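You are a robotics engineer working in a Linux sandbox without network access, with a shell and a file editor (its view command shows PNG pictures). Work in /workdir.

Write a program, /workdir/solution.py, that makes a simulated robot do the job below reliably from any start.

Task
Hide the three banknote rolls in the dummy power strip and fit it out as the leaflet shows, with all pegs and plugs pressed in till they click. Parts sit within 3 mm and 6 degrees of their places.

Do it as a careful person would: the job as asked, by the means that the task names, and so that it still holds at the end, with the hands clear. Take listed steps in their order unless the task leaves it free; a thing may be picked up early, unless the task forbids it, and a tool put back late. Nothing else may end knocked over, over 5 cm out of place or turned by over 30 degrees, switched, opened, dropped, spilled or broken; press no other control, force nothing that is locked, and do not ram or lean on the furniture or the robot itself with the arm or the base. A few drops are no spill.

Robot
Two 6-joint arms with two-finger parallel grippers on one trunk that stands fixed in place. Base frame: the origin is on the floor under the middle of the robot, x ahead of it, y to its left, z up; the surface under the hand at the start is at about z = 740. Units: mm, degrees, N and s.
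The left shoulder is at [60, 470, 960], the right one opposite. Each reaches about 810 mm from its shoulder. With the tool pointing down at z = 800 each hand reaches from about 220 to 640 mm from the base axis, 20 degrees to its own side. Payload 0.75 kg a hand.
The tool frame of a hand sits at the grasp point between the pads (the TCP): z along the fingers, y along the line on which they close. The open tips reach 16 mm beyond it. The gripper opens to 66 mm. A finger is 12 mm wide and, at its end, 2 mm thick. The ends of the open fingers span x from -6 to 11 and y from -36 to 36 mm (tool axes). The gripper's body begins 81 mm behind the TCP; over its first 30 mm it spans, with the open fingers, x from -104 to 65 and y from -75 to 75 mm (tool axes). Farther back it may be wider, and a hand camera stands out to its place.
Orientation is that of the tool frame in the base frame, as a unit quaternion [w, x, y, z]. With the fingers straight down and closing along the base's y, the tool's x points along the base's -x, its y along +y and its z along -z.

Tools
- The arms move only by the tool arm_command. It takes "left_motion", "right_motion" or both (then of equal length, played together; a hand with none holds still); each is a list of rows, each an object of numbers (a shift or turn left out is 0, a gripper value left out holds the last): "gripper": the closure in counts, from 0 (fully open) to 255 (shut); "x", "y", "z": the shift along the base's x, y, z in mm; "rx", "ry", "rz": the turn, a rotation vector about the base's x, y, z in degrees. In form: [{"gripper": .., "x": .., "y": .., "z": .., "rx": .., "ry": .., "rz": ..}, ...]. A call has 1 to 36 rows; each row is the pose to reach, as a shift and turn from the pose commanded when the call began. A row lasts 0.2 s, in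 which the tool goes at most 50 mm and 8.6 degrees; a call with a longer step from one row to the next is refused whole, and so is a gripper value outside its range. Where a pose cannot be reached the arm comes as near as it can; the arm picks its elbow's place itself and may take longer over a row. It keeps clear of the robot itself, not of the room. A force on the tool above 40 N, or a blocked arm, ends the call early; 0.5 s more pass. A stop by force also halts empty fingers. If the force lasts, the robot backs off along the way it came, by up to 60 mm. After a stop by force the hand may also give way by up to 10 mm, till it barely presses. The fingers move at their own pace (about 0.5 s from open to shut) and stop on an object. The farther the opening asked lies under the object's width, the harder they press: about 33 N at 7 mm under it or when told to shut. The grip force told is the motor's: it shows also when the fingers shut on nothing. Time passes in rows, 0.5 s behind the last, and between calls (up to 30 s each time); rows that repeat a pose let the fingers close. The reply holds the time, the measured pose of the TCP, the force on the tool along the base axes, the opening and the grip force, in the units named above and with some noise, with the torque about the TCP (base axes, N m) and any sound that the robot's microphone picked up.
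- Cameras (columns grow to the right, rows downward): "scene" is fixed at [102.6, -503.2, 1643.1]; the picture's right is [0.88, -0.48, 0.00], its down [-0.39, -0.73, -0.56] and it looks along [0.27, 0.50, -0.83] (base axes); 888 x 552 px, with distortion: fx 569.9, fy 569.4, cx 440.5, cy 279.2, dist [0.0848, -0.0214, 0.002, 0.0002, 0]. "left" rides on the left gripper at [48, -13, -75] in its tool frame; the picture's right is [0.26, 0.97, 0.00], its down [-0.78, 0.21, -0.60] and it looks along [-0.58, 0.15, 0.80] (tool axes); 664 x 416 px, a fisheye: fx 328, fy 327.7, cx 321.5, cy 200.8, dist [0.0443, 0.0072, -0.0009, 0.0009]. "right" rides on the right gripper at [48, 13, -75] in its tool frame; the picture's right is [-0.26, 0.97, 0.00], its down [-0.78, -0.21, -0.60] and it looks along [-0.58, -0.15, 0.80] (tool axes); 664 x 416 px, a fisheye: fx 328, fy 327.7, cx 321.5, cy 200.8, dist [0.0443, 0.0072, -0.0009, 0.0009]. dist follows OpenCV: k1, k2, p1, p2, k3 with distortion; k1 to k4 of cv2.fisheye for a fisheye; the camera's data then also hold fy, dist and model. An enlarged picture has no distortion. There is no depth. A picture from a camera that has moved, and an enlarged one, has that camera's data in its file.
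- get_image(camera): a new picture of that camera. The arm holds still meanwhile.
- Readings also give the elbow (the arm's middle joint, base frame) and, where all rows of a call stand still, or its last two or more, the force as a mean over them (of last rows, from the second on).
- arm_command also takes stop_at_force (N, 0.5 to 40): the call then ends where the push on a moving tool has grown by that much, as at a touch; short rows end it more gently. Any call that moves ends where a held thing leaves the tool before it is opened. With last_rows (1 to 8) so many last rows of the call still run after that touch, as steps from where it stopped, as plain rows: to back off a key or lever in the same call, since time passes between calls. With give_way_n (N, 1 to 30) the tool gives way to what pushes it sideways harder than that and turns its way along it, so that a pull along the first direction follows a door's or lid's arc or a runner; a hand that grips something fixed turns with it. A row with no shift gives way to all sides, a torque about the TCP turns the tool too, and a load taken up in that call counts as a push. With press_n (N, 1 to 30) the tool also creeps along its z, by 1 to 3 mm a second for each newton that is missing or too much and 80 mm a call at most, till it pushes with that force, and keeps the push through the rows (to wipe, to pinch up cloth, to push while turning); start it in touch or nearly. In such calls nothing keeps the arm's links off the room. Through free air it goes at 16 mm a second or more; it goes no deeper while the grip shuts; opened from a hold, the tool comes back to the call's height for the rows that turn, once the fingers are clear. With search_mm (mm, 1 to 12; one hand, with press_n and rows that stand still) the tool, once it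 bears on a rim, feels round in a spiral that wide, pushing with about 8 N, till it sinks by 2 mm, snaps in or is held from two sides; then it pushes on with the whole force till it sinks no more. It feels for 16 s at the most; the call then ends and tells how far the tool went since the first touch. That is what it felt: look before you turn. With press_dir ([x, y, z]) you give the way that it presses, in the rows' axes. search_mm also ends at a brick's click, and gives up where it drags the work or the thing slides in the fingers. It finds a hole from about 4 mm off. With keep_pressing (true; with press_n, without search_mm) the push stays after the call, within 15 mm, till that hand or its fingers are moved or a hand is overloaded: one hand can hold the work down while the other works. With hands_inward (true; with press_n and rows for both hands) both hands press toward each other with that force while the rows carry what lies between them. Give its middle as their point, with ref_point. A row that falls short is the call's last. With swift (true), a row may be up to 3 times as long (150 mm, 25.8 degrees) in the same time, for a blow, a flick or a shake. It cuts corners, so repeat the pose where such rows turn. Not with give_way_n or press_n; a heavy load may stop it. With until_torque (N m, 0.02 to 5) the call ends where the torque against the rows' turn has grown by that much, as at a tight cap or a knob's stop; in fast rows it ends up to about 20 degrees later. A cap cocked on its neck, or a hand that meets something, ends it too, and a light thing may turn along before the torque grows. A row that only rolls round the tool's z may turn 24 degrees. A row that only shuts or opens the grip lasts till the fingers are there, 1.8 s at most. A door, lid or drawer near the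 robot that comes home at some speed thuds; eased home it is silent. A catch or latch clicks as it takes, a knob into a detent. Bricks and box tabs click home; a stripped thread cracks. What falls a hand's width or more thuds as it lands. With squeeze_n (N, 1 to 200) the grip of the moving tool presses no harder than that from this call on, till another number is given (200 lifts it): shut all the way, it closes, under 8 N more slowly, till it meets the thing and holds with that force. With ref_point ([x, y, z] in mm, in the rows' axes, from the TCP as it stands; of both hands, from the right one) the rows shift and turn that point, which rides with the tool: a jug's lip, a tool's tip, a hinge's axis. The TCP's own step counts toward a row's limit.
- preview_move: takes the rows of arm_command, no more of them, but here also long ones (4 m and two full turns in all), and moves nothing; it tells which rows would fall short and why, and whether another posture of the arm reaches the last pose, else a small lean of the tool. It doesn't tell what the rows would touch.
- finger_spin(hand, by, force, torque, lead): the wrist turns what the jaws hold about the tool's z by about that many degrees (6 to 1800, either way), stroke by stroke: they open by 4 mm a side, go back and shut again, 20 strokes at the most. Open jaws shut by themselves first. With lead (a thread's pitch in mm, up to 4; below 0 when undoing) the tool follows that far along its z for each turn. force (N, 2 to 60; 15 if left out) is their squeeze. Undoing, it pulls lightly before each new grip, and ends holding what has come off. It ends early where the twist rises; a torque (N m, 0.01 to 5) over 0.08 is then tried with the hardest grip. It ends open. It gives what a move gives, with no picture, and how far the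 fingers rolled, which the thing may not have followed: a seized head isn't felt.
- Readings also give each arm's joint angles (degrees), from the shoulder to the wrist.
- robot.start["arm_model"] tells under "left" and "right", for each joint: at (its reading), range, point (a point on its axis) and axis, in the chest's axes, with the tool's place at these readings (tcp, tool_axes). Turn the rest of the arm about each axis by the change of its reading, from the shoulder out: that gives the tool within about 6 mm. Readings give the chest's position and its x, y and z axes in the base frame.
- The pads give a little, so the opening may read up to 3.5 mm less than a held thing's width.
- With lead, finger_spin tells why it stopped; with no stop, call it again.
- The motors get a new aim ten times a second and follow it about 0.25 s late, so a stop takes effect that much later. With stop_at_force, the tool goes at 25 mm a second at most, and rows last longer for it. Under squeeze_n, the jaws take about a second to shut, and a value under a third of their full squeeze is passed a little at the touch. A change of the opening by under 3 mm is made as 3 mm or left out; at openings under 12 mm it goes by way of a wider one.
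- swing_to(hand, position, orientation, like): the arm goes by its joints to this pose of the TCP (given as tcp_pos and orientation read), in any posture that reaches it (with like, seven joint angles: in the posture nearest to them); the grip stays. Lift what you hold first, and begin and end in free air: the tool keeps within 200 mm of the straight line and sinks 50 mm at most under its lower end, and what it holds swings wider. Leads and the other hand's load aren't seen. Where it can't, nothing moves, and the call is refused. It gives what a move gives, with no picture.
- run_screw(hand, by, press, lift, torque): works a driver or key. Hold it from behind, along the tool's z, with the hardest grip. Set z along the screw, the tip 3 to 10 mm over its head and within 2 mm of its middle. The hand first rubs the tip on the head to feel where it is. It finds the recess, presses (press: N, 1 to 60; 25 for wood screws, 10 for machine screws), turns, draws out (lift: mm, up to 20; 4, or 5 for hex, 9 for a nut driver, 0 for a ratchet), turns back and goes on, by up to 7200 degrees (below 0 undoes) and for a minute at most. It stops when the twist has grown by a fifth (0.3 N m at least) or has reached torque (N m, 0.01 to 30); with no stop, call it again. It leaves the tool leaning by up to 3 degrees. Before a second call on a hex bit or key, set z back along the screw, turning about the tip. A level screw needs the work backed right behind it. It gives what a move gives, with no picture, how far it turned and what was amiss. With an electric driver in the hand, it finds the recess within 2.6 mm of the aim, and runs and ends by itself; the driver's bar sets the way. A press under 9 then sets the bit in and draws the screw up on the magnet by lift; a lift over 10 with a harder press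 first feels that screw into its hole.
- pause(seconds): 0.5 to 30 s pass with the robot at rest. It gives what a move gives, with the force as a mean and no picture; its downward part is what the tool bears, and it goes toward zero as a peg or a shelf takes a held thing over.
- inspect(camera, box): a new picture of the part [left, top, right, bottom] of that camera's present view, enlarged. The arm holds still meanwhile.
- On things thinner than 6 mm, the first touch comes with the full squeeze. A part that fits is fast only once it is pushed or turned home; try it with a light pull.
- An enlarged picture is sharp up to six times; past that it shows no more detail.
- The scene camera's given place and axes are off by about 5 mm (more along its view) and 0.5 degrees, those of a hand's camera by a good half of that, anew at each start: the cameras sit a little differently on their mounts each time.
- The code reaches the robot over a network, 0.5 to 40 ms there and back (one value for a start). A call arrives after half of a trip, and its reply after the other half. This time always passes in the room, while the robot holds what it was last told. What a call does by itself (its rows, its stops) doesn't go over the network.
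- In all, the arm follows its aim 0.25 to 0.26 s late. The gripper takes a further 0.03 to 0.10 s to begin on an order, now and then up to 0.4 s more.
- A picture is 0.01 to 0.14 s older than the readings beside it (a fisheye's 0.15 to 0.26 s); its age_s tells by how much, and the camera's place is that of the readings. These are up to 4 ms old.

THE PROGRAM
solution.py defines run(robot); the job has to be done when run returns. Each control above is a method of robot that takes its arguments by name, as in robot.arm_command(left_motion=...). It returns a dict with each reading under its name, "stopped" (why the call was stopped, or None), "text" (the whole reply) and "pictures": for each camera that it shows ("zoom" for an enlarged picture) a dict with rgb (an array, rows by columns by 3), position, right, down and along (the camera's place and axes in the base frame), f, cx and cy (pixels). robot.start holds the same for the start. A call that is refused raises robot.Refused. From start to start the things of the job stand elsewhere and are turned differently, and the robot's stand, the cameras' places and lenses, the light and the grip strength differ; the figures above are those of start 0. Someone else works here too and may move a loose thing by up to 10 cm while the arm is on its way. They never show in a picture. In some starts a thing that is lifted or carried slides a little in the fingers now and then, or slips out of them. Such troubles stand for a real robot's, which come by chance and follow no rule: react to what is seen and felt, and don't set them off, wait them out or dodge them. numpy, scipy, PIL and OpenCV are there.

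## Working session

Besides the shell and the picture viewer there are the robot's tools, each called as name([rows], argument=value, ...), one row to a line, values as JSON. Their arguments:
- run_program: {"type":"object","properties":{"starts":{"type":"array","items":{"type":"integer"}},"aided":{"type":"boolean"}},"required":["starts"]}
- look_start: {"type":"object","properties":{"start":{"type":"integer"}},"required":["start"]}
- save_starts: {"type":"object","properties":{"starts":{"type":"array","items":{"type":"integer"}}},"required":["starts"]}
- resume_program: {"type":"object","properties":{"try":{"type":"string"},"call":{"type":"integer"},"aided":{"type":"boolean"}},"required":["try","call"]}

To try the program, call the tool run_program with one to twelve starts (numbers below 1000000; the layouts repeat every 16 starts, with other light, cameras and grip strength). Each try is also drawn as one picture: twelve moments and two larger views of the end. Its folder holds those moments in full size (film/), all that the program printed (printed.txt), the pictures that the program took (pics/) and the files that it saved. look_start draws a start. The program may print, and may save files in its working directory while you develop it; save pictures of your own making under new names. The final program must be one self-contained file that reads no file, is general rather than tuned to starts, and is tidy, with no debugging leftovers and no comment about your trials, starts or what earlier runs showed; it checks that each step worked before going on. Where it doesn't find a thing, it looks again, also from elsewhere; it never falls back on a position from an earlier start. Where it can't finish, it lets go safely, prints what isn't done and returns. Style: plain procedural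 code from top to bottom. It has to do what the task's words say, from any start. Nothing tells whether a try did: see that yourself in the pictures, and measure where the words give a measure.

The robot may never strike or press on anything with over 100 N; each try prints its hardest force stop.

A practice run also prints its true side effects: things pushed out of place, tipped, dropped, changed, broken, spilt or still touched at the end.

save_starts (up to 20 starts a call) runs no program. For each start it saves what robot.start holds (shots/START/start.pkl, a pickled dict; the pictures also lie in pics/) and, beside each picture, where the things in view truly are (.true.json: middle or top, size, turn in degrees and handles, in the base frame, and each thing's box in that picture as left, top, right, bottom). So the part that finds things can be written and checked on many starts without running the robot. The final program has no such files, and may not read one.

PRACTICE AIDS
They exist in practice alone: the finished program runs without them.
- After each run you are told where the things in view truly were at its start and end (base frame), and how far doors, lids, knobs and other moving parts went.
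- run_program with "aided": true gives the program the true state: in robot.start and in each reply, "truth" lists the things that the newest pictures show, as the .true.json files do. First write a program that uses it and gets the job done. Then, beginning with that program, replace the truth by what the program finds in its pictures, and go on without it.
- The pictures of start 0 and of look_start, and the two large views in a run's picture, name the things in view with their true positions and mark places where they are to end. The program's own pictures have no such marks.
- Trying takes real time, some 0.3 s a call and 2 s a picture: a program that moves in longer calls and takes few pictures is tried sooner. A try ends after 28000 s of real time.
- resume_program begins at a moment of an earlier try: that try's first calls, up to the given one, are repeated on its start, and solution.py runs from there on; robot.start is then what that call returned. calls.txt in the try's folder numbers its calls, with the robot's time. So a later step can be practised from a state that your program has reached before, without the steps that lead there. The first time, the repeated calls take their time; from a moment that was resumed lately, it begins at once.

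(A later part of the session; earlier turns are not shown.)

```bash
cd /workdir; ls; ls dev src runs; wc -l src/*; cat dev/mk.sh
```

```text
__pycache__
dev
old
pics
runs
shots
solution.py
src
start0
dev:
P.json
P2.json
a.png
a.txt
a5.py
b.png
b.txt
boards.pkl
bundle.py
camfit.py
camfit_005_start0.pkl
camfit_005_start14.pkl
camfit_005_start9.pkl
camfit_006_start4.pkl
cams.pkl
colours.pkl
colours.py
det.py
e1.py
e2.py
e3.py
e4.py
e5.py
e6.py
ed.py
exp_head.py
finger.pkl
fingerfit.py
harness.py
hull.npz
hull.py
kin1.py
kin2.py
label.py
labels.pkl
lib.py
m0.png
m1.png
m2.png
m3.png
measure1.py
measure2.py
mk.sh
mont.py
ortho.py
p1.txt
p2.txt
params.py
plan.py
plot.py
sh.py
shc.py
show.py
sysid.py
sysid2.py
sysid3.py
sysid4.py
sysid5.py
sysid6.py
sysid7.py
t.py
t2.py
tap.py
tr.py
v.png
v2.png

runs:
002_start10
003_start15
004_start14
004_start2
004_start7
004_start9
005_start0
005_start14
005_start9
006_start4
007_start4
008_start4
009_start4
010_start0
010_start9
011_start1
011_start10
011_start11
011_start13
011_start14
011_start15
011_start2
011_start3
011_start4
011_start5
011_start6
011_start7
012_start0
012_start1
013_start1
013_start3
014_start1
014_start3
015_start0
015_start1
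016_start1
017_start1
018_start1

src:
a_geometry.py
b_parts.py
c_vision.py
d_kinematics.py
e_arms.py
f_look.py
g_space.py
h_find.py
i_plan.py
j_handle.py
k_job.py
   200 src/a_geometry.py
   247 src/b_parts.py
   217 src/c_vision.py
    85 src/d_kinematics.py
   253 src/e_arms.py
   145 src/f_look.py
   142 src/g_space.py
   226 src/h_find.py
   173 src/i_plan.py
   312 src/j_handle.py
   100 src/k_job.py
  2100 total
#!/bin/bash
cd /workdir; cat src/[a-y]_*.py dev/tap.py dev/${2:-e3}.py > solution.py; echo "LAST = '${1:-stick}'" >> solution.py; python -m py_compile solution.py
```

```bash
cd /workdir; cat src/a_geometry.py src/b_parts.py
```

```text
import itertools
import time

import cv2
import numpy as np
from scipy.spatial import ConvexHull
from scipy.spatial.transform import Rotation

# ---------------------------------------------------------------- frames
# Lengths are in mm and angles in degrees. A pose is a 4 x 4 matrix; a step is a shift and a rotation vector.

EX, EY, EZ = np.eye(3)
RANDOM = np.random.default_rng(1)


def frame(rot=np.eye(3), pos=(0, 0, 0)):
    pose = np.eye(4)
    pose[:3, :3] = rot
    pose[:3, 3] = pos
    return pose


def shift(*pos):
    return frame(pos=np.hstack(pos))


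def turn(axis, degrees):
    return frame(cv2.Rodrigues(np.radians(degrees) * np.asarray(axis, float))[0])


def inverse(pose):
    rot = pose[:3, :3].T
    return frame(rot, -rot @ pose[:3, 3])


def apply(pose, points):
    return np.asarray(points, float) @ pose[:3, :3].T + pose[:3, 3]


def length(vectors):
    return np.sqrt(np.sum(np.square(vectors), -1))


def unit(vectors):
    return vectors / np.maximum(length(vectors), 1e-9)[..., None]


def motion(pivot, step):
    """The rigid motion that turns about the pivot and then shifts."""
    return shift(pivot + step[:3]) @ turn(step[3:], 1) @ shift(-pivot)


def nudged(pose, step):
    return motion(pose[:3, 3], step) @ pose


def step_between(start, end):
    rot = Rotation.from_matrix(end[:3, :3] @ start[:3, :3].T)
    return np.r_[end[:3, 3] - start[:3, 3], rot.as_rotvec(degrees=True)]


def distance(a, b):
    """How far two poses are apart, in mm and in degrees."""
    return length(step_between(a, b).reshape(2, 3))


def spread(*sigmas):
    """A step's covariance from six standard deviations, or from one for its shift and one for its turn."""
    return np.diag(np.repeat(sigmas, 6 // len(sigmas)) ** 2.0)


# ---------------------------------------------------------------- shapes
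# A shape has convex solids, which hide and collide, and samples of its edges, of its turned outlines
# and of its coloured faces, which are compared with pictures. A body is a shape with a pose.

# Mean and spread of log(red / green), log(blue / green) and log(brightness), each less that of the board.
TINTS = {'board': (0, -0.01, -0.05, 0.03, 0.06, 0.35), 'wood': (0.05, -0.22, 0.15, 0.04, 0.09, 0.5),
         'grey': (-0.17, 0.15, 0.42, 0.03, 0.06, 0.28), 'white': (-0.13, 0.08, 0.7, 0.03, 0.08, 0.27),
         'black': (-0.15, 0.14, -0.5, 0.05, 0.07, 0.3), 'red': (0.8, -0.02, -0.15, 0.2, 0.1, 0.3),
         'yellow': (0.05, -0.95, 0.15, 0.07, 0.2, 0.3), 'green': (-0.74, -0.3, -0.1, 0.13, 0.08, 0.3),
         'blue': (-0.6, 0.61, 0, 0.08, 0.09, 0.25), 'note': (-0.39, 0.37, 0.35, 0.09, 0.09, 0.27),
         'pink': (0.22, 0.23, 0.38, 0.06, 0.07, 0.28), 'teal': (-0.82, 0.17, 0.12, 0.17, 0.07, 0.33),
         'purple': (0.18, 0.62, -0.12, 0.06, 0.15, 0.3)}
COLOURS = list(TINTS)


def new_shape():
    return {'corners': [], 'planes': [], 'edges': [], 'outlines': [], 'faces': []}


def finished(shape):
    sizes = {'corners': (24, 3), 'planes': (14, 4), 'edges': (14,), 'outlines': (7,), 'faces': (8,)}
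    return {key: np.array(shape[key], float).reshape((-1,) + size) for key, size in sizes.items()}


def fractions(span, pitch):
    count = max(1, int(span / pitch + 0.43))
    return (np.arange(count) + 0.5) / count


def grid(*axes):
    return np.array(list(itertools.product(*axes)), float)


def add_solid(shape, corners):
    planes = ConvexHull(corners).equations
    repeated = np.tril(planes[:, :3] @ planes[:, :3].T > 0.99999, -1).any(1)
    shape['corners'].append(np.resize(corners, (24, 3)))
    shape['planes'].append(np.resize(planes[~repeated], (14, 4)))


def add_block(shape, low, high):
    add_solid(shape, grid(*zip(low, high)))


def add_edge(shape, start, end, normal_a, normal_b, radius=0.0, pitch=2.5):
    """A straight edge between two faces, rounded with the radius."""
    start, end = np.array(start, float), np.array(end, float)
    span = length(end - start)
    for t in fractions(span, pitch):
        shape['edges'].append(np.r_[start + t * (end - start), (end - start) / span, normal_a, normal_b, radius, pitch])


def add_patch(shape, low, high, normal, colour, pitch=4.0):
    for point in grid(*[a + (b - a) * fractions(abs(b - a), pitch) for a, b in zip(low, high)]):
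        shape['faces'].append(np.r_[point, normal, COLOURS.index(colour), pitch ** 2])


def add_box_edges(shape, low, high, radius=0.0, pitch=2.5, without=None):
    """A box's edges; `without` is the z side (-1 or 1) whose edges do not show."""
    middle, half, axes = np.add(low, high) / 2, np.subtract(high, low) / 2 - radius, np.eye(3)
    for along, sign_a, sign_b in itertools.product(range(3), (-1, 1), (-1, 1)):
        a, b = sign_a * axes[(along + 1) % 3], sign_b * axes[(along + 2) % 3]
        if a[2] + b[2] != without:
            centre, reach = middle + (a + b) * half, axes[along] * half
            add_edge(shape, centre - reach, centre + reach, a, b, radius, pitch)


def add_box(shape, low, high, colour, radius=0.0, pitch=2.5, without=None):
    add_block(shape, np.add(low, 0.3 * radius), np.subtract(high, 0.3 * radius))
    add_box_edges(shape, low, high, radius, pitch, without)
    middle, half = np.add(low, high) / 2, np.subtract(high, low) / 2
    for normal in np.vstack([np.eye(3), -np.eye(3)]):
        if normal[2] != without:
            centre, reach = middle + normal * half, (1 - np.abs(normal)) * (half - radius / 2)
            add_patch(shape, centre - reach, centre + reach, normal, colour, 2 * pitch)


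def add_opening(shape, x, y, half_x, half_y, z, pitch=3.0):
    """The rim of a rectangular pocket in a level face."""
    for side in (-1, 1):
        add_edge(shape, (x + side * half_x, y - half_y, z), (x + side * half_x, y + half_y, z), EZ, -side * EX, 0, pitch)
        add_edge(shape, (x - half_x, y + side * half_y, z), (x + half_x, y + side * half_y, z), EZ, -side * EY, 0, pitch)


def add_ring(shape, x, y, z, radius, up=1, hole=False, pitch=2.0):
    """The level rim of a cylinder or of a hole."""
    for angle in 2 * np.pi * fractions(2 * np.pi * radius, pitch):
        radial = np.array([np.cos(angle), np.sin(angle), 0])
        shape['edges'].append(np.r_[np.array([x, y, z]) + radius * radial, np.cross(EZ, radial), up * EZ,
                                    up * EZ if hole else radial, 0, pitch])


def add_turned(shape, x, y, profile, colour, pitch=2.0):
    """A surface of revolution about an upright axis, from (z, radius) pairs going upward."""
    for (z0, r0), (z1, r1) in zip(profile, profile[1:]):
        span = np.hypot(z1 - z0, r1 - r0)
        out, up = (z1 - z0) / span, (r0 - r1) / span
        add_solid(shape, np.array([(x + r * np.cos(a), y + r * np.sin(a), z)
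                                   for z, r in ((z0, r0), (z1, r1)) for a in np.arange(12) * np.pi / 6]))
        for t in fractions(span, pitch):
            shape['outlines'].append([x, y, z0 + t * (z1 - z0), r0 + t * (r1 - r0), out, up, pitch])
        for t in fractions(span, 2 * pitch):
            radius = r0 + t * (r1 - r0)
            angles = 2 * np.pi * fractions(max(2 * np.pi * radius, 16 * pitch), 2 * pitch)
            for c, s in zip(np.cos(angles), np.sin(angles)):
                shape['faces'].append([x + radius * c, y + radius * s, z0 + t * (z1 - z0), out * c, out * s, up,
                                       COLOURS.index(colour), 4 * np.pi * radius * pitch / len(angles)])


def solids_of(bodies):
    """The corners and the planes of all solids of the bodies."""
    return (np.concatenate([apply(pose, shape['corners']) for shape, pose in bodies]),
            np.concatenate([shape['planes'] @ inverse(pose) for shape, pose in bodies]))


def hidden(points, eye, bodies):
    """Which points have a solid between them and the eye."""
    corners, planes = solids_of(bodies)
    centres = corners.mean(1)
    radii = length(corners - centres[:, None]).max(1)
    ways = points - eye
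    along = unit(ways) @ (centres - eye).T
    i, j = np.nonzero((length(centres - eye) ** 2 - along ** 2 < radii ** 2) & (along - radii < length(ways)[:, None]))
    slopes = (planes[j, :, :3] @ ways[i, :, None])[..., 0] + 1e-9
    crossings = -(planes @ np.r_[eye, 1])[j] / slopes
    enter, leave = np.where(slopes < 0, crossings, 0).max(1), np.where(slopes > 0, crossings, 1).min(1)
    blocked = np.zeros(len(points), bool)
    blocked[i[np.maximum(enter, 0) < np.minimum(leave, 1)]] = True
    return blocked


# ---------------------------------------------------------------- the things of the job
# All places are given in the board's frame, which lies on the board's surface under the middle of the
# strip's base, with y along the strip toward its dark end.

PITCH = 54.0
PEG_HOLE = 148.1
BASE_TOP = 30.0
TABLE = -8.0
PLUG_HOLDERS = [(x, y) for x in (30, -65) for y in (-240, -325)]
PEG_HOLDERS = [(-170, -240), (-170, -300)]
STICK_HOLDER = (-170, -365, 13)
ROLL_HOLDERS = [(x, 245) for x in (40, -20, -80)]
ROLL_CRADLES = [(0, 82), (0, 0), (0, -82)]


def add_cradle(shape, x, y, floor, colour):
    for end in (-1, 1):
        for centre, half in (((0, 35), (5.7, 1.2)), ((-13.2, 21.6), (1.2, 1.2)), ((13.2, 21.6), (1.2, 1.2))):
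            middle = np.array([x + centre[0], y + end * centre[1]])
            add_box(shape, np.r_[middle - half, floor], np.r_[middle + half, floor + 11], colour, 0, 3, without=-1)


def board_shape():
    shape = new_shape()
    add_block(shape, (-234.5, -419.4, TABLE), (84.2, 419.4, 0))
    add_box_edges(shape, (-234.5, -419.4, TABLE), (84.2, 419.4, 0), 0, 6, without=-1)
    add_opening(shape, -75.1, 0, 154.2, 414.3, 0, 6)
    add_patch(shape, (-222, -407, 0), (72, 407, 0), EZ, 'board', 20)
    add_box_edges(shape, (-29, -162, 0), (29, 162, BASE_TOP), 0, 4, without=-1)
    add_opening(shape, 0, 0, 26.6, 134.2, BASE_TOP, 4)
    add_block(shape, (-29, -162, 0), (29, 162, 4))
    for side in (-1, 1):
        add_block(shape, (26.6 * side, -162, 0), (29 * side, 162, BASE_TOP))
        add_block(shape, (-29, 134.2 * side, 0), (29, 162 * side, BASE_TOP))
        add_ring(shape, 0, PEG_HOLE * side, BASE_TOP, 3.4, hole=True)
        add_edge(shape, (29 * side, -138, 0), (29 * side, 138, 0), side * EX, -EZ, 0, 4)
    for x, y in PLUG_HOLDERS:
        add_box(shape, (x - 13, y - 18, 0), (x + 13, y + 18, 20), 'wood', 0.4, 4)
        for side in (-1, 1):
            add_ring(shape, x, y + 9.5 * side, 20, 3, hole=True)
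    for x, y in PEG_HOLDERS:
        add_box(shape, (x - 11, y - 11, 0), (x + 11, y + 11, 35), 'wood', 0.4, 4)
        add_ring(shape, x, y, 35, 3.8, hole=True)
    for holder, cradle in zip(ROLL_HOLDERS, ROLL_CRADLES):
        add_cradle(shape, *holder, 0, 'wood')
        add_cradle(shape, *cradle, 4, 'white')
    x, y, z = STICK_HOLDER
    add_box(shape, (x - 9, y - 13, 0), (x + 9, y + 13, z), 'wood', 0.4, 4)
    return finished(shape)


def add_grid(shape, half, bottom, top, colour):
    """The rails, ribs and pierced ends round a row of five square openings."""
    borders = [-162] + [k * PITCH + side * half for k in range(-2, 3) for side in (-1, 1)] + [162]
    for y0, y1 in zip(borders[::2], borders[1::2]):
        add_block(shape, (-29, y0, bottom), (29, y1, top))
        add_patch(shape, (-24, y0 + 2, top), (24, y1 - 2, top), EZ, colour, 10)
    for k in range(-2, 3):
        add_opening(shape, 0, k * PITCH, half, half, top, 4)
    for side in (-1, 1):
        add_block(shape, (side * half, -162, bottom), (side * 29, 162, top))
        add_patch(shape, (side * half, -160, top), (side * 29, 160, top), EZ, colour, 10)
        add_ring(shape, 0, side * PEG_HOLE, top, 3.7, hole=True)


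def deck_shape():
    shape = new_shape()
    add_box_edges(shape, (-29, -162, 4.3), (29, 162, 16), 0, 4)
    add_block(shape, (-26, -133, 0), (26, 133, 5))
    add_block(shape, (-29, -162, 5), (29, 162, 9.6))
    add_grid(shape, 21.6, 9.6, 16, 'grey')
    return finished(shape)


def face_frame_shape():
    shape = new_shape()
    add_box_edges(shape, (-29, -162, 0), (29, 162, 12), 0, 4)
    add_grid(shape, 19.2, 0, 12, 'white')
    return finished(shape)


def insert_shape(colour):
    shape = new_shape()
    add_box(shape, (-21, -21, 0), (21, 21, 6), colour, 0.5)
    add_box(shape, (-18.5, -18.5, 6), (18.5, 18.5, 23.5), colour, 0.3, without=-1)
    if colour == 'black':
        add_box(shape, (-12, -8, 22.5), (12, 8, 28), 'red', 1, without=-1)
    else:
        for side in (-1, 1):
            add_ring(shape, 0, 9.5 * side, 23.5, 2.55, hole=True, pitch=0.8)
    return finished(shape)


def roll_shape():
    shape = new_shape()
    add_turned(shape, 0, 0, [(-32.3, 10), (-31.3, 11), (31.3, 11), (32.3, 10)], 'note')
    for side in (-1, 1):
        add_ring(shape, 0, 0, 32.2 * side, 10.4, side)
    return finished(shape)


def peg_shape():
    shape = new_shape()
    add_turned(shape, 0, 0, [(-34.6, 1), (-31.6, 2.9), (0, 2.9)], 'black', 1.5)
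    add_turned(shape, 0, 0, [(0, 8.9), (10, 8.9)], 'black', 1.5)
    add_ring(shape, 0, 0, -34.6, 1, -1, pitch=1)
    add_ring(shape, 0, 0, 0, 8.8, -1)
    add_ring(shape, 0, 0, 10, 8.8)
    add_patch(shape, (-6, -6, 10), (6, 6, 10), EZ, 'black')
    return finished(shape)


def plug_shape(name):
    shape = new_shape()
    for side in (-1, 1):
        add_turned(shape, 0, 9.5 * side, [(-19, 0.8), (-17, 2), (0, 2)], 'grey', 1.5)
        add_ring(shape, 0, 9.5 * side, -19, 0.8, -1, pitch=1)
    if name == 'charger':
        add_box(shape, (-13, -18, 0), (13, 18, 42), 'white', 0.7)
        add_opening(shape, 0, 0, 2.75, 6.4, 42, 1.5)
    elif name == 'adaptor':
        add_box(shape, (-16, -21, 0), (16, 21, 48), 'black', 3)
    elif name == 'repeller':
        add_box(shape, (-20, -20, 0), (20, 20, 30), 'teal', 4)
    else:
        dome = [(23 + 19 * np.sin(a), 19 * np.cos(a)) for a in np.radians(np.arange(0, 89, 11))]
        add_turned(shape, 0, 0, [(0, 20), (18, 20)], 'pink')
        add_turned(shape, 0, 0, [(18, 19)] + dome, 'white')
        add_ring(shape, 0, 0, 0, 20, -1)
        add_ring(shape, 0, 0, 18, 20)
        add_patch(shape, (-13, -13, 0), (13, 13, 0), -EZ, 'pink', 6)
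    return finished(shape)


def stick_shape():
    shape = new_shape()
    add_box(shape, (-2.25, -6, -11), (2.25, 6, 0), 'grey', 0, 1.5, without=1)
    add_box(shape, (-4.5, -8.5, 0), (4.5, 8.5, 22), 'purple', 1, 2)
    add_box(shape, (-4.5, -8.5, 22), (4.5, 8.5, 46), 'white', 2.5, 2)
    return finished(shape)


def leaflet_shape():
    shape = new_shape()
    add_block(shape, (0, -210, 0), (3, 210, 297))
    add_box_edges(shape, (0, -210, 0), (3, 210, 297), 0, 8)
    return finished(shape)


def block_shape(*blocks):
    shape = new_shape()
    for low, high in blocks:
        add_block(shape, low, high)
    return finished(shape)


def finger_shape(side):
    """A finger in the tool's frame, with its inner face at y = 0."""
    sections = [(16, -0.8, 9.4, 0, 2.5), (-10, -11, 15, 2, 16.5), (-40, -22, 23, 5, 27), (-66, -26, 26, 5, 28)]
    shape = new_shape()
    for pair in zip(sections, sections[1:]):
        add_solid(shape, np.vstack([grid((x0, x1), (side * y0, side * y1), [z]) for z, x0, x1, y0, y1 in pair]))
    return finished(shape)


def finger_lines(width):
    """The edges of the fingers that their own camera sees as outlines."""
    shape = new_shape()
    for side in (-1, 1):
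        for start, end, outward in (((8.3, 0, 16), (0.4, 0, 16), (0, -1, 0)), ((9.7, 3.3, 14), (14.7, 12.6, -10), (1, 1, 0)),
                                    ((-1.3, 0.2, 14), (-16.8, 4.5, -29), (0, -1, 0))):
            start, end = (np.add(point, (0, width / 2, 0)) * (1, side, 1) for point in (start, end))
            sight = unit(start - (48, 0, -75))
            normal = unit(np.cross(end - start, sight))
            normal *= np.sign(normal @ np.multiply(outward, (1, side, 1)))
            add_edge(shape, start, end, unit(normal - sight), unit(normal + sight), 0, 1.5)
    return finished(shape)


BOARD = (board_shape(), frame())
LEAFLET = leaflet_shape()
STAND = block_shape(((-240, -595, 790), (174, 595, 835)), ((-260, -70, 835), (-110, 70, 1600)))
WALL = block_shape(((-800, 630, TABLE), (500, 700, 900)))
BASE = block_shape(((-31, -164, 0), (31, 164, BASE_TOP + 1)))
PINCH = np.array([4.3, 0, 12])
FINGERS = {side: finger_shape(side) for side in (-1, 1)}
PALM = block_shape(((-38, -75, -104), (31, 75, -66)), ((-114, -36, -133), (-30, 36, -93)),
                   ((-30, -30, -225), (30, 30, -104)))
LENS = block_shape(((31, -25, -112), (67, 25, -69)))
LINK = block_shape(((-30, -32, -40), (330, 32, 40)))


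def new_part(name, shape, colours, rests, sites, folds, seat, under, depth, drop=0.0, clicks=False, homes=()):
    """Rests are (tilt, roll) pairs, sites are (height, line of the jaws, width) and folds count its symmetry.

    The seat is its final pose, in the frame of the part under it or else in the board's. It goes in by the depth
    and may be let go of from as high as the drop. Homes are poses in which it is worth looking for first.
    """
    faces = shape['faces']
    middle = np.average(faces[:, :3], 0, faces[:, 7]) * EZ
    points = np.vstack([shape['corners'].reshape(-1, 3), faces[:, :3]])
    rests = [turn(EY, tilt) @ turn(EZ, roll) @ shift(-middle) for tilt, roll in rests]
    return {'name': name, 'shape': shape, 'colours': [COLOURS.index(colour) for colour in colours], 'middle': middle,
            'points': points[ConvexHull(points).vertices], 'radius': length(points - middle).max(),
            'rests': [shift(0, 0, -apply(rest, points)[:, 2].min()) @ rest for rest in rests], 'sites': sites,
            'twins': np.array([turn(EZ, 360 * k / folds) for k in range(folds)]), 'seat': seat, 'under': under,
            'depth': depth, 'drop': drop, 'clicks': clicks, 'homes': list(homes),
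            'pose': None, 'last': None, 'doubt': None, 'seated': False, 'pressed': 0, 'setbacks': 0}


def box_sites(heights, across_x, across_y, tall=None):
    """Sites across the sides at these heights, and from end to end where the height is given."""
    ends = [(tall / 2, EZ, tall), (tall / 2, -EZ, tall)] if tall else []
    return [(z, line, width) for z in heights for line, width in ((EX, across_x), (EY, across_y))] + ends


def new_parts():
    parts, lying = [], [(90, 0), (90, 90)]
    for k, (cradle, holder) in enumerate(zip(ROLL_CRADLES, ROLL_HOLDERS)):
        parts.append(new_part('roll %d' % (k + 1), roll_shape(), ['note'], [(90, 0), (0, 0)],
                              [(z, EY, 22) for z in (0, 10, -10, 20, -20)], 36, shift(cradle, 15) @ turn(EX, 90), None, 11, 18,
                              homes=[shift(holder, 11) @ turn(EX, 90)]))
    parts.append(new_part('deck', deck_shape(), ['grey'], [(0, 0)], [], 2, shift(0, 0, BASE_TOP - 4.3), None, 4.3,
                          homes=[shift(-93, 0, 0)]))
    for k, colour in enumerate(('black', 'red', 'yellow', 'green', 'blue')):
        parts.append(new_part(colour + ' socket' if k else 'switch', insert_shape(colour), [colour] + ['red'] * (k == 0),
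                              [(0, 0), (180, 0), (98, 0), (98, 90)], box_sites([17, 20], 37, 37) + box_sites([4], 42, 42, 23.5), 2,
                              shift(0, (2 - k) * PITCH, 9.6), 'deck', 6.4, 2))
    parts.append(new_part('frame', face_frame_shape(), ['white'], [(0, 0)], [], 2, shift(0, 0, 16), 'deck', 17.1,
                          homes=[shift(-185, 0, 0)]))
    for side, name in ((1, 'left peg'), (-1, 'right peg')):
        parts.append(new_part(name, peg_shape(), ['black'], [(90, 0), (78, 0), (180, 0)],
                              [(5.5, EY, 17.8), (-9, EY, 5.8), (-22, EY, 5.8)], 36, shift(0, side * PEG_HOLE, 12), 'frame', 34.6, 12,
                              True, [shift(holder, 35) for holder in PEG_HOLDERS]))
    round_sites = [(z, turn(EZ, heading)[:3, 0], width) for z, width in ((10, 40), (23, 38)) for heading in range(0, 180, 15)]
    for name, colour, rests, sites, socket in (
            ('charger', 'white', lying + [(180, 0)], box_sites([12, 23, 33], 26, 36, 42), 'red'),
            ('adaptor', 'black', lying + [(180, 0)], box_sites([14, 27, 38], 32, 42, 48), 'yellow'),
            ('night light', 'pink', [(93, roll) for roll in range(0, 180, 30)] + [(45, 0), (61, 90)], round_sites, 'green'),
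            ('repeller', 'teal', lying + [(180, 0), (45, 0), (61, 90)], box_sites([12, 20], 40, 40, 30), 'blue')):
        parts.append(new_part(name, plug_shape(name), [colour], rests, sites, 2, shift(0, 0, 23.5), socket + ' socket', 19, 5,
                              True, [shift(holder, 20) for holder in PLUG_HOLDERS]))
    parts.append(new_part('stick', stick_shape(), ['purple'], lying, box_sites([10, 18, 27, 36], 9, 17), 2, shift(0, 0, 42),
                          'charger', 11, 2, True, [shift(STICK_HOLDER)]))
    return {part['name']: part for part in parts}
```

```bash
cd /workdir; cat src/c_vision.py src/d_kinematics.py
```

```text
# ---------------------------------------------------------------- cameras and edge fitting


def new_view(picture):
    u, _, vt = np.linalg.svd(np.array([picture['right'], picture['down'], picture['along']], float).T)
    return {'pose': frame(u @ vt, picture['position']), 'rgb': np.asarray(picture['rgb'], np.float32),
            'focal': np.array([picture['f'], picture.get('fy', picture['f'])], float),
            'centre': np.array([picture['cx'], picture['cy']], float),
            'model': picture.get('model'), 'dist': picture.get('dist'), 'screens': []}


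def distorted(view, xy):
    r2 = xy[..., :1] ** 2 + xy[..., 1:] ** 2
    k = view['dist']
    if view['model'] == 'fisheye':
        r = np.sqrt(r2) + 1e-9
        t = np.arctan(r)
        return xy * (t / r * np.polyval([k[3], k[2], k[1], k[0], 1], t * t))
    if view['model'] == 'radial':
        r2 = np.minimum(r2, 2.0)
        tangential = 2 * xy[..., :1] * xy[..., 1:] * [k[2], k[3]] + (r2 + 2 * xy ** 2) * [k[3], k[2]]
        return xy * np.polyval([k[4], k[1], k[0], 1], r2) + tangential
    return xy


def project(view, points):
    local = apply(inverse(view['pose']), points)
    return distorted(view, local[..., :2] / np.maximum(local[..., 2:], 1.0)) * view['focal'] + view['centre']


def pixels_per_mm(view, points):
    return view['focal'][0] / length(points - view['pose'][:3, 3])


def in_picture(view, points):
    pixels = project(view, points)
    ahead = unit(points - view['pose'][:3, 3]) @ view['pose'][:3, 2] > 0.45
    return ahead & np.all((pixels > 3) & (pixels < np.array(view['rgb'].shape[1::-1]) - 4), -1)


def sample(image, pixels):
    flat = np.asarray(pixels, np.float32).reshape(-1, 2)
    padded = np.resize(flat, (len(flat) // 2048 + 1, 2048, 2))
    values = cv2.remap(image, padded, None, cv2.INTER_LINEAR, borderMode=cv2.BORDER_REPLICATE)
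    return values.reshape((-1,) + image.shape[2:])[:len(flat)].reshape(pixels.shape[:-1] + image.shape[2:])


def contour(shape, pose, eye):
    """The edge samples that face the eye, as rows of point, outward normal, length and outline flag."""
    eye = apply(inverse(pose), eye)
    edges = shape['edges']
    sight = unit(eye - edges[:, :3])
    face_a, face_b = np.sum(edges[:, 6:9] * sight, 1), np.sum(edges[:, 9:12] * sight, 1)
    bisector = unit(edges[:, 6:9] + edges[:, 9:12])
    normal = np.cross(edges[:, 3:6], sight)
    seen_length = length(normal)
    normal = unit(normal) * np.where(np.sum(normal * bisector, 1) < 0, -1, 1)[:, None]
    outline = np.minimum(face_a, face_b) <= 0
    facing = (seen_length > 0.25) & np.where(outline, np.maximum(face_a, face_b) > 0.03,
                                             (np.minimum(face_a, face_b) > 0.15) & (edges[:, 12] < 1.6))
    points = edges[:, :3] + edges[:, 12:13] * np.where(outline[:, None], normal, bisector)
    rows = [np.c_[points, normal, seen_length * edges[:, 13], outline][facing]]
    turned = shape['outlines']
    sight = eye - turned[:, :3]
    cosine = (turned[:, 3] - turned[:, 5] * sight[:, 2] / turned[:, 4]) / (length(sight[:, :2]) + 1e-6)
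    for side in (-1, 1) if len(turned) else ():
        angle = np.arctan2(sight[:, 1], sight[:, 0]) + side * np.arccos(cosine.clip(-1, 1))
        radial = np.c_[np.cos(angle), np.sin(angle), 0 * angle]
        rows.append(np.c_[turned[:, :3] + turned[:, 3:4] * radial, turned[:, 4:5] * radial + turned[:, 5:6] * EZ,
                          turned[:, 6] * length(unit(sight)[:, :2]), np.ones(len(turned))][np.abs(cosine) < 0.98])
    return moved_samples(pose, np.vstack(rows))


def moved_samples(pose, rows):
    return np.c_[apply(pose, rows[:, :3]), rows[:, 3:6] @ pose[:3, :3].T, rows[:, 6:]]


def visible_edges(view, bodies, screens):
    eye = view['pose'][:3, 3]
    edges = np.vstack([contour(shape, pose, eye) for shape, pose in bodies])
    edges = edges[in_picture(view, edges[:, :3])]
    lifted = edges[:, :3] + 0.5 * edges[:, 3:6] * edges[:, 7:8] + unit(eye - edges[:, :3])
    return edges[~hidden(lifted, eye, bodies + screens + view['screens'])]


def visible_faces(view, bodies, screens):
    """The face samples in view, as rows of point, normal, colour and area seen."""
    eye = view['pose'][:3, 3]
    faces = np.vstack([moved_samples(pose, shape['faces']) for shape, pose in bodies])
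    sight = unit(eye - faces[:, :3])
    facing = np.sum(sight * faces[:, 3:6], 1)
    faces[:, 7] *= facing
    keep = (facing > 0.12) & in_picture(view, faces[:, :3])
    return faces[keep][~hidden((faces[:, :3] + 1.5 * sight)[keep], eye, bodies + screens + view['screens'])]


def edge_pixels(view, edges):
    """Where the edge samples fall in the picture, and the direction across them there."""
    pixels = project(view, edges[:, :3])
    return pixels, unit(project(view, edges[:, :3] + 0.1 * edges[:, 3:6]) - pixels)


def find_edges(view, pixels, across, reach):
    """For each sample, the offset (pixels, across the edge) of the best step in the picture, and its weight."""
    stride = max(0.7, reach / 10)
    offsets = stride * np.arange(-int(reach / stride) - 3, int(reach / stride) + 4)
    line = pixels[:, None] + offsets[:, None] * across[:, None]
    along = across[:, None, ::-1] * [1, -1]
    profile = sum(sample(view['rgb'], line + t * along) for t in (-1.8, -0.6, 0.6, 1.8)) / 4
    change = length(profile[:, 3:] + profile[:, 2:-1] - profile[:, 1:-2] - profile[:, :-3]) / 2
    contrast = change / (profile.mean((1, 2))[:, None] + 16)
    offsets = (offsets[1:-2] + offsets[2:-1]) / 2
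    peaks = (change[:, 1:-1] >= change[:, :-2]) & (change[:, 1:-1] > change[:, 2:])
    merit = peaks * np.tanh(contrast[:, 1:-1] / 0.4) * np.exp(-(offsets[1:-1] / reach) ** 2)
    best, rows = np.argmax(merit, 1) + 1, np.arange(len(pixels))
    before, peak, after = (change[rows, best + d] for d in (-1, 0, 1))
    between = np.clip(0.5 * (before - after) / np.minimum(before - 2 * peak + after, -1e-6), -1, 1)
    weight = np.clip((contrast[rows, best] - 0.04) / 0.2, 0, 1) * (merit[rows, best - 1] > 0)
    return offsets[best] + stride * between, weight


def pixel_slopes(view, points, pivot):
    """Pixel motion of the points per mm of shift and per degree of turn about the pivot."""
    per_mm = np.moveaxis(project(view, points + 0.01 * np.eye(3)[:, None]) - project(view, points), 0, -1) / 0.01
    return np.concatenate([per_mm, np.radians(np.cross((points - pivot)[:, None], per_mm))], -1)


def edge_distances(view):
    """For eight directions, each pixel's distance from the nearest edge that runs that way."""
    if 'distances' not in view:
        smooth = cv2.GaussianBlur(np.log(view['rgb'] + 16), (0, 0), 0.9)
        dx, dy = cv2.Sobel(smooth, -1, 1, 0), cv2.Sobel(smooth, -1, 0, 1)
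        xx, yy, xy = np.sum(dx * dx, 2), np.sum(dy * dy, 2), np.sum(dx * dy, 2)
        angle, strength = 0.5 * np.arctan2(2 * xy, xx - yy), 500 * np.sqrt(xx + yy)
        ridge = cv2.Canny((strength * np.cos(angle)).astype(np.int16), (strength * np.sin(angle)).astype(np.int16),
                          110, 220, L2gradient=True) > 0
        view['distances'] = np.stack([
            cv2.distanceTransform((~(ridge & (np.abs(np.cos(angle - k * np.pi / 8)) > 0.93))).astype(np.uint8),
                                  cv2.DIST_L2, 3) for k in range(8)]).clip(0, 200)
    return view['distances']


def cells(image, pixels):
    """Row and column indices of the pixels, kept inside the image."""
    column, row = np.moveaxis(np.rint(pixels).astype(np.int32), -1, 0)
    return row.clip(0, image.shape[0] - 1), column.clip(0, image.shape[1] - 1)


def on_edges(view, pixels, across, blur):
    """How well (0 to 1) each pixel lies on an edge of its own direction."""
    bins = np.round(np.arctan2(across[:, 1], across[:, 0]) * 8 / np.pi).astype(int) % 8
    return 1 / (1 + (edge_distances(view)[(bins,) + cells(view['rgb'], pixels)] / blur) ** 2)


def thinned(rows, count):
    return rows[np.unique(np.linspace(0, len(rows) - 1, count).astype(int))] if len(rows) > count else rows


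def search_step(sights, pivot, covariance):
    """The step, within the covariance, that lays the edge samples of each (view, edges) on its picture's edges."""
    sights = [(view, thinned(edges, 240)) for view, edges in sights]
    root = np.linalg.cholesky(covariance + 1e-9 * np.eye(6))
    scales = [np.median(length(length(pixel_slopes(view, edges[:, :3], pivot) @ root))) for view, edges in sights]
    if max(scales) < 2.5:
        return np.zeros(6)
    count = int(np.clip(60 * max(scales), 300, 2500))
    tries, scatter = np.vstack([np.zeros(6), 1.2 * RANDOM.normal(size=(count, 6))]), 0.5
    while True:
        steps = tries @ root.T
        rots = np.swapaxes(Rotation.from_rotvec(steps[:, 3:], degrees=True).as_matrix(), 1, 2)
        score = -0.003 * np.sum(tries ** 2, 1)
        for (view, edges), scale in zip(sights, scales):
            pixels = project(view, (edges[:, :3] - pivot) @ rots + (pivot + steps[:, None, :3]))
            agreement = on_edges(view, pixels, edge_pixels(view, edges)[1], max(1.2, 0.5 * scatter * scale))
            score += agreement.sum(1) / sum(len(rows) for _, rows in sights)
        best = np.argsort(-score)[:max(8, int(60 * scatter))]
        if scatter * max(scales) <= 3:
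            return steps[best[0]]
        scatter *= 0.62
        parents = tries[best]
        tries = np.vstack([parents, parents[RANDOM.integers(len(parents), size=count // 2)]
                           + scatter * RANDOM.normal(size=(count // 2, 6))])


def fit(views, bodies, screens, pivot, covariance):
    """Fit the bodies, as one rigid group that may move about the pivot within the covariance, to the views.

    Returns the step, the information that the pictures gave about it, the number of edge samples in view
    and the share of them that matched.
    """
    step, information, matched = np.zeros(6), np.zeros((6, 6)), np.zeros(0)
    firmness = np.linalg.inv(covariance + 1e-9 * np.eye(6))
    for reaches in ((), (5, 3.5), (2.5, 2, 2)):
        move = motion(pivot, step)
        moved = [(shape, move @ pose) for shape, pose in bodies]
        sights = [(view, moved_samples(inverse(move), visible_edges(view, moved, screens))) for view in views]
        sights = [(view, thinned(edges, 1500)) for view, edges in sights if len(edges) > 5]
        if not sights:
            return np.zeros(6), np.zeros((6, 6)), 0, 0.0
        if not reaches:
            step = search_step(sights, pivot, covariance)
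        for reach in reaches:
            information, pull, matched = np.zeros((6, 6)), -firmness @ step, []
            for view, edges in sights:
                edges = moved_samples(motion(pivot, step), edges)
                pixels, across = edge_pixels(view, edges)
                offset, weight = find_edges(view, pixels, across, reach)
                slopes = np.einsum('ni,nij->nj', across, pixel_slopes(view, edges[:, :3], pivot + step[:3]))
                noise = np.hypot(0.5, 0.2 * pixels_per_mm(view, edges[:, :3]))
                matched.extend((np.abs(offset) < 1.8 * noise) & (weight > 0.1))
                weight = weight / (1 + (offset / np.maximum(0.35 * reach, noise)) ** 2) ** 2 / (2 * noise) ** 2
                information += slopes.T @ (slopes * weight[:, None])
                pull += slopes.T @ (offset * weight)
            step = step + np.linalg.solve(information + firmness, pull)
    return step, information, len(matched), np.mean(matched)


# ---------------------------------------------------------------- arm kinematics

HANDS = ('left', 'right')
SIDE = {'left': 1, 'right': -1}
ARM = {}
DOWNWARD = frame(np.diag([-1.0, 1, -1]))


def learn_links(hand, reading):
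    model = reading['arm_model'][hand]
    points, angles = np.array(model['point']), model['at']
    upper = points[3] - points[1]
    ARM[hand] = {'shoulder': points[1] + np.round(reading['chest position']),
                 'upper': length(upper), 'fore': length(points[5] - points[3]),
                 'tool': length(model['tcp'] - points[5]),
                 'crook': np.degrees(np.arctan2(np.hypot(*upper[:2]), upper[2])) - angles[1]}


def spin(axis, degrees):
    """Rotation matrices about a coordinate axis (0, 1 or 2) for an array of angles."""
    c, s = np.cos(np.radians(degrees)), np.sin(np.radians(degrees))
    i, j = (axis + 1) % 3, (axis + 2) % 3
    rot = np.zeros(np.shape(degrees) + (3, 3))
    rot[..., axis, axis], rot[..., i, i], rot[..., j, j], rot[..., j, i], rot[..., i, j] = 1, c, c, s, -s
    return rot


def chain(hand, q):
    """Tool pose, joint axes and a point on each axis, for the joint angles q."""
    arm, side = ARM[hand], SIDE[hand]
    waist = spin(2, -side * q[0])
    elbow = arm['shoulder'] + arm['upper'] * (waist @ spin(1, q[1] + arm['crook']))[:, 2]
    fore = waist @ spin(1, q[1] + q[2] - 90)
    wrist = elbow + arm['fore'] * fore[:, 0]
    rolled = fore @ spin(0, -side * q[3])
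    tool = rolled @ spin(1, q[4]) @ spin(0, -side * q[5]) @ spin(1, 90)
    axes = [-side * EZ, waist[:, 1], waist[:, 1], -side * fore[:, 0], rolled[:, 1], -side * tool[:, 2]]
    points = [arm['shoulder'], arm['shoulder'], elbow, wrist, wrist, wrist]
    return frame(tool, wrist + arm['tool'] * tool[:, 2]), np.array(axes), np.array(points)


def forward(hand, q):
    return chain(hand, q)[0]


def jacobian(hand, q, point=None):
    """Shift (mm) of the point and turn (degrees) of the tool per degree of each joint."""
    pose, axes, points = chain(hand, q)
    lever = (pose[:3, 3] if point is None else point) - points
    return np.vstack([np.radians(np.cross(axes, lever)).T, axes.T])


def backward(hand, poses):
    """Joint angles (elbow up, wrist bent downward) for an array of tool poses, and the reach to spare."""
    arm, side = ARM[hand], SIDE[hand]
    wrist = poses[..., :3, 3] - arm['tool'] * poses[..., :3, 2] - arm['shoulder']
    level, span = np.hypot(wrist[..., 0], wrist[..., 1]), length(wrist)
    a, b = arm['upper'], arm['fore']
    bend = np.degrees(np.arccos(np.clip((span ** 2 - a * a - b * b) / (2 * a * b), -1, 1)))
    lift = np.degrees(np.arccos(np.clip((span ** 2 + a * a - b * b) / (2 * a * span), -1, 1)))
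    azimuth = np.degrees(np.arctan2(wrist[..., 1], wrist[..., 0]))
    shoulder = np.degrees(np.arctan2(level, wrist[..., 2])) - lift - arm['crook']
    elbow = bend + arm['crook']
    fore = spin(2, azimuth) @ spin(1, shoulder + elbow - 90)
    rest = np.swapaxes(fore, -1, -2) @ poses[..., :3, :3] @ spin(1, -90)
    pitch = np.degrees(np.arccos(np.clip(rest[..., 0, 0], -1, 1)))
    roll_a = np.degrees(np.arctan2(rest[..., 1, 0], -rest[..., 2, 0]))
    roll_b = np.degrees(np.arctan2(rest[..., 0, 1], rest[..., 0, 2]))
    return np.stack([-side * azimuth, shoulder, elbow, -side * roll_a, pitch, -side * roll_b], -1), a + b - span


def read_pose(hand, reading):
    w, x, y, z = reading[hand + '_orientation']
    return frame(Rotation.from_quat([x, y, z, w]).as_matrix(), reading[hand + '_tcp_pos'])


def read_joints(hand, reading):
    """The joint readings, sharpened with the finer reading of the tool's place."""
    q = np.delete(reading[hand + '_joint angles'], 2)
    weights = np.array([0.5, 0.5, 0.5, 1, 1, 1])
    slope = jacobian(hand, q) * weights[:, None]
    miss = step_between(forward(hand, q), read_pose(hand, reading)) * weights
    return q + np.linalg.solve(slope.T @ slope + np.eye(6), slope.T @ miss)
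```

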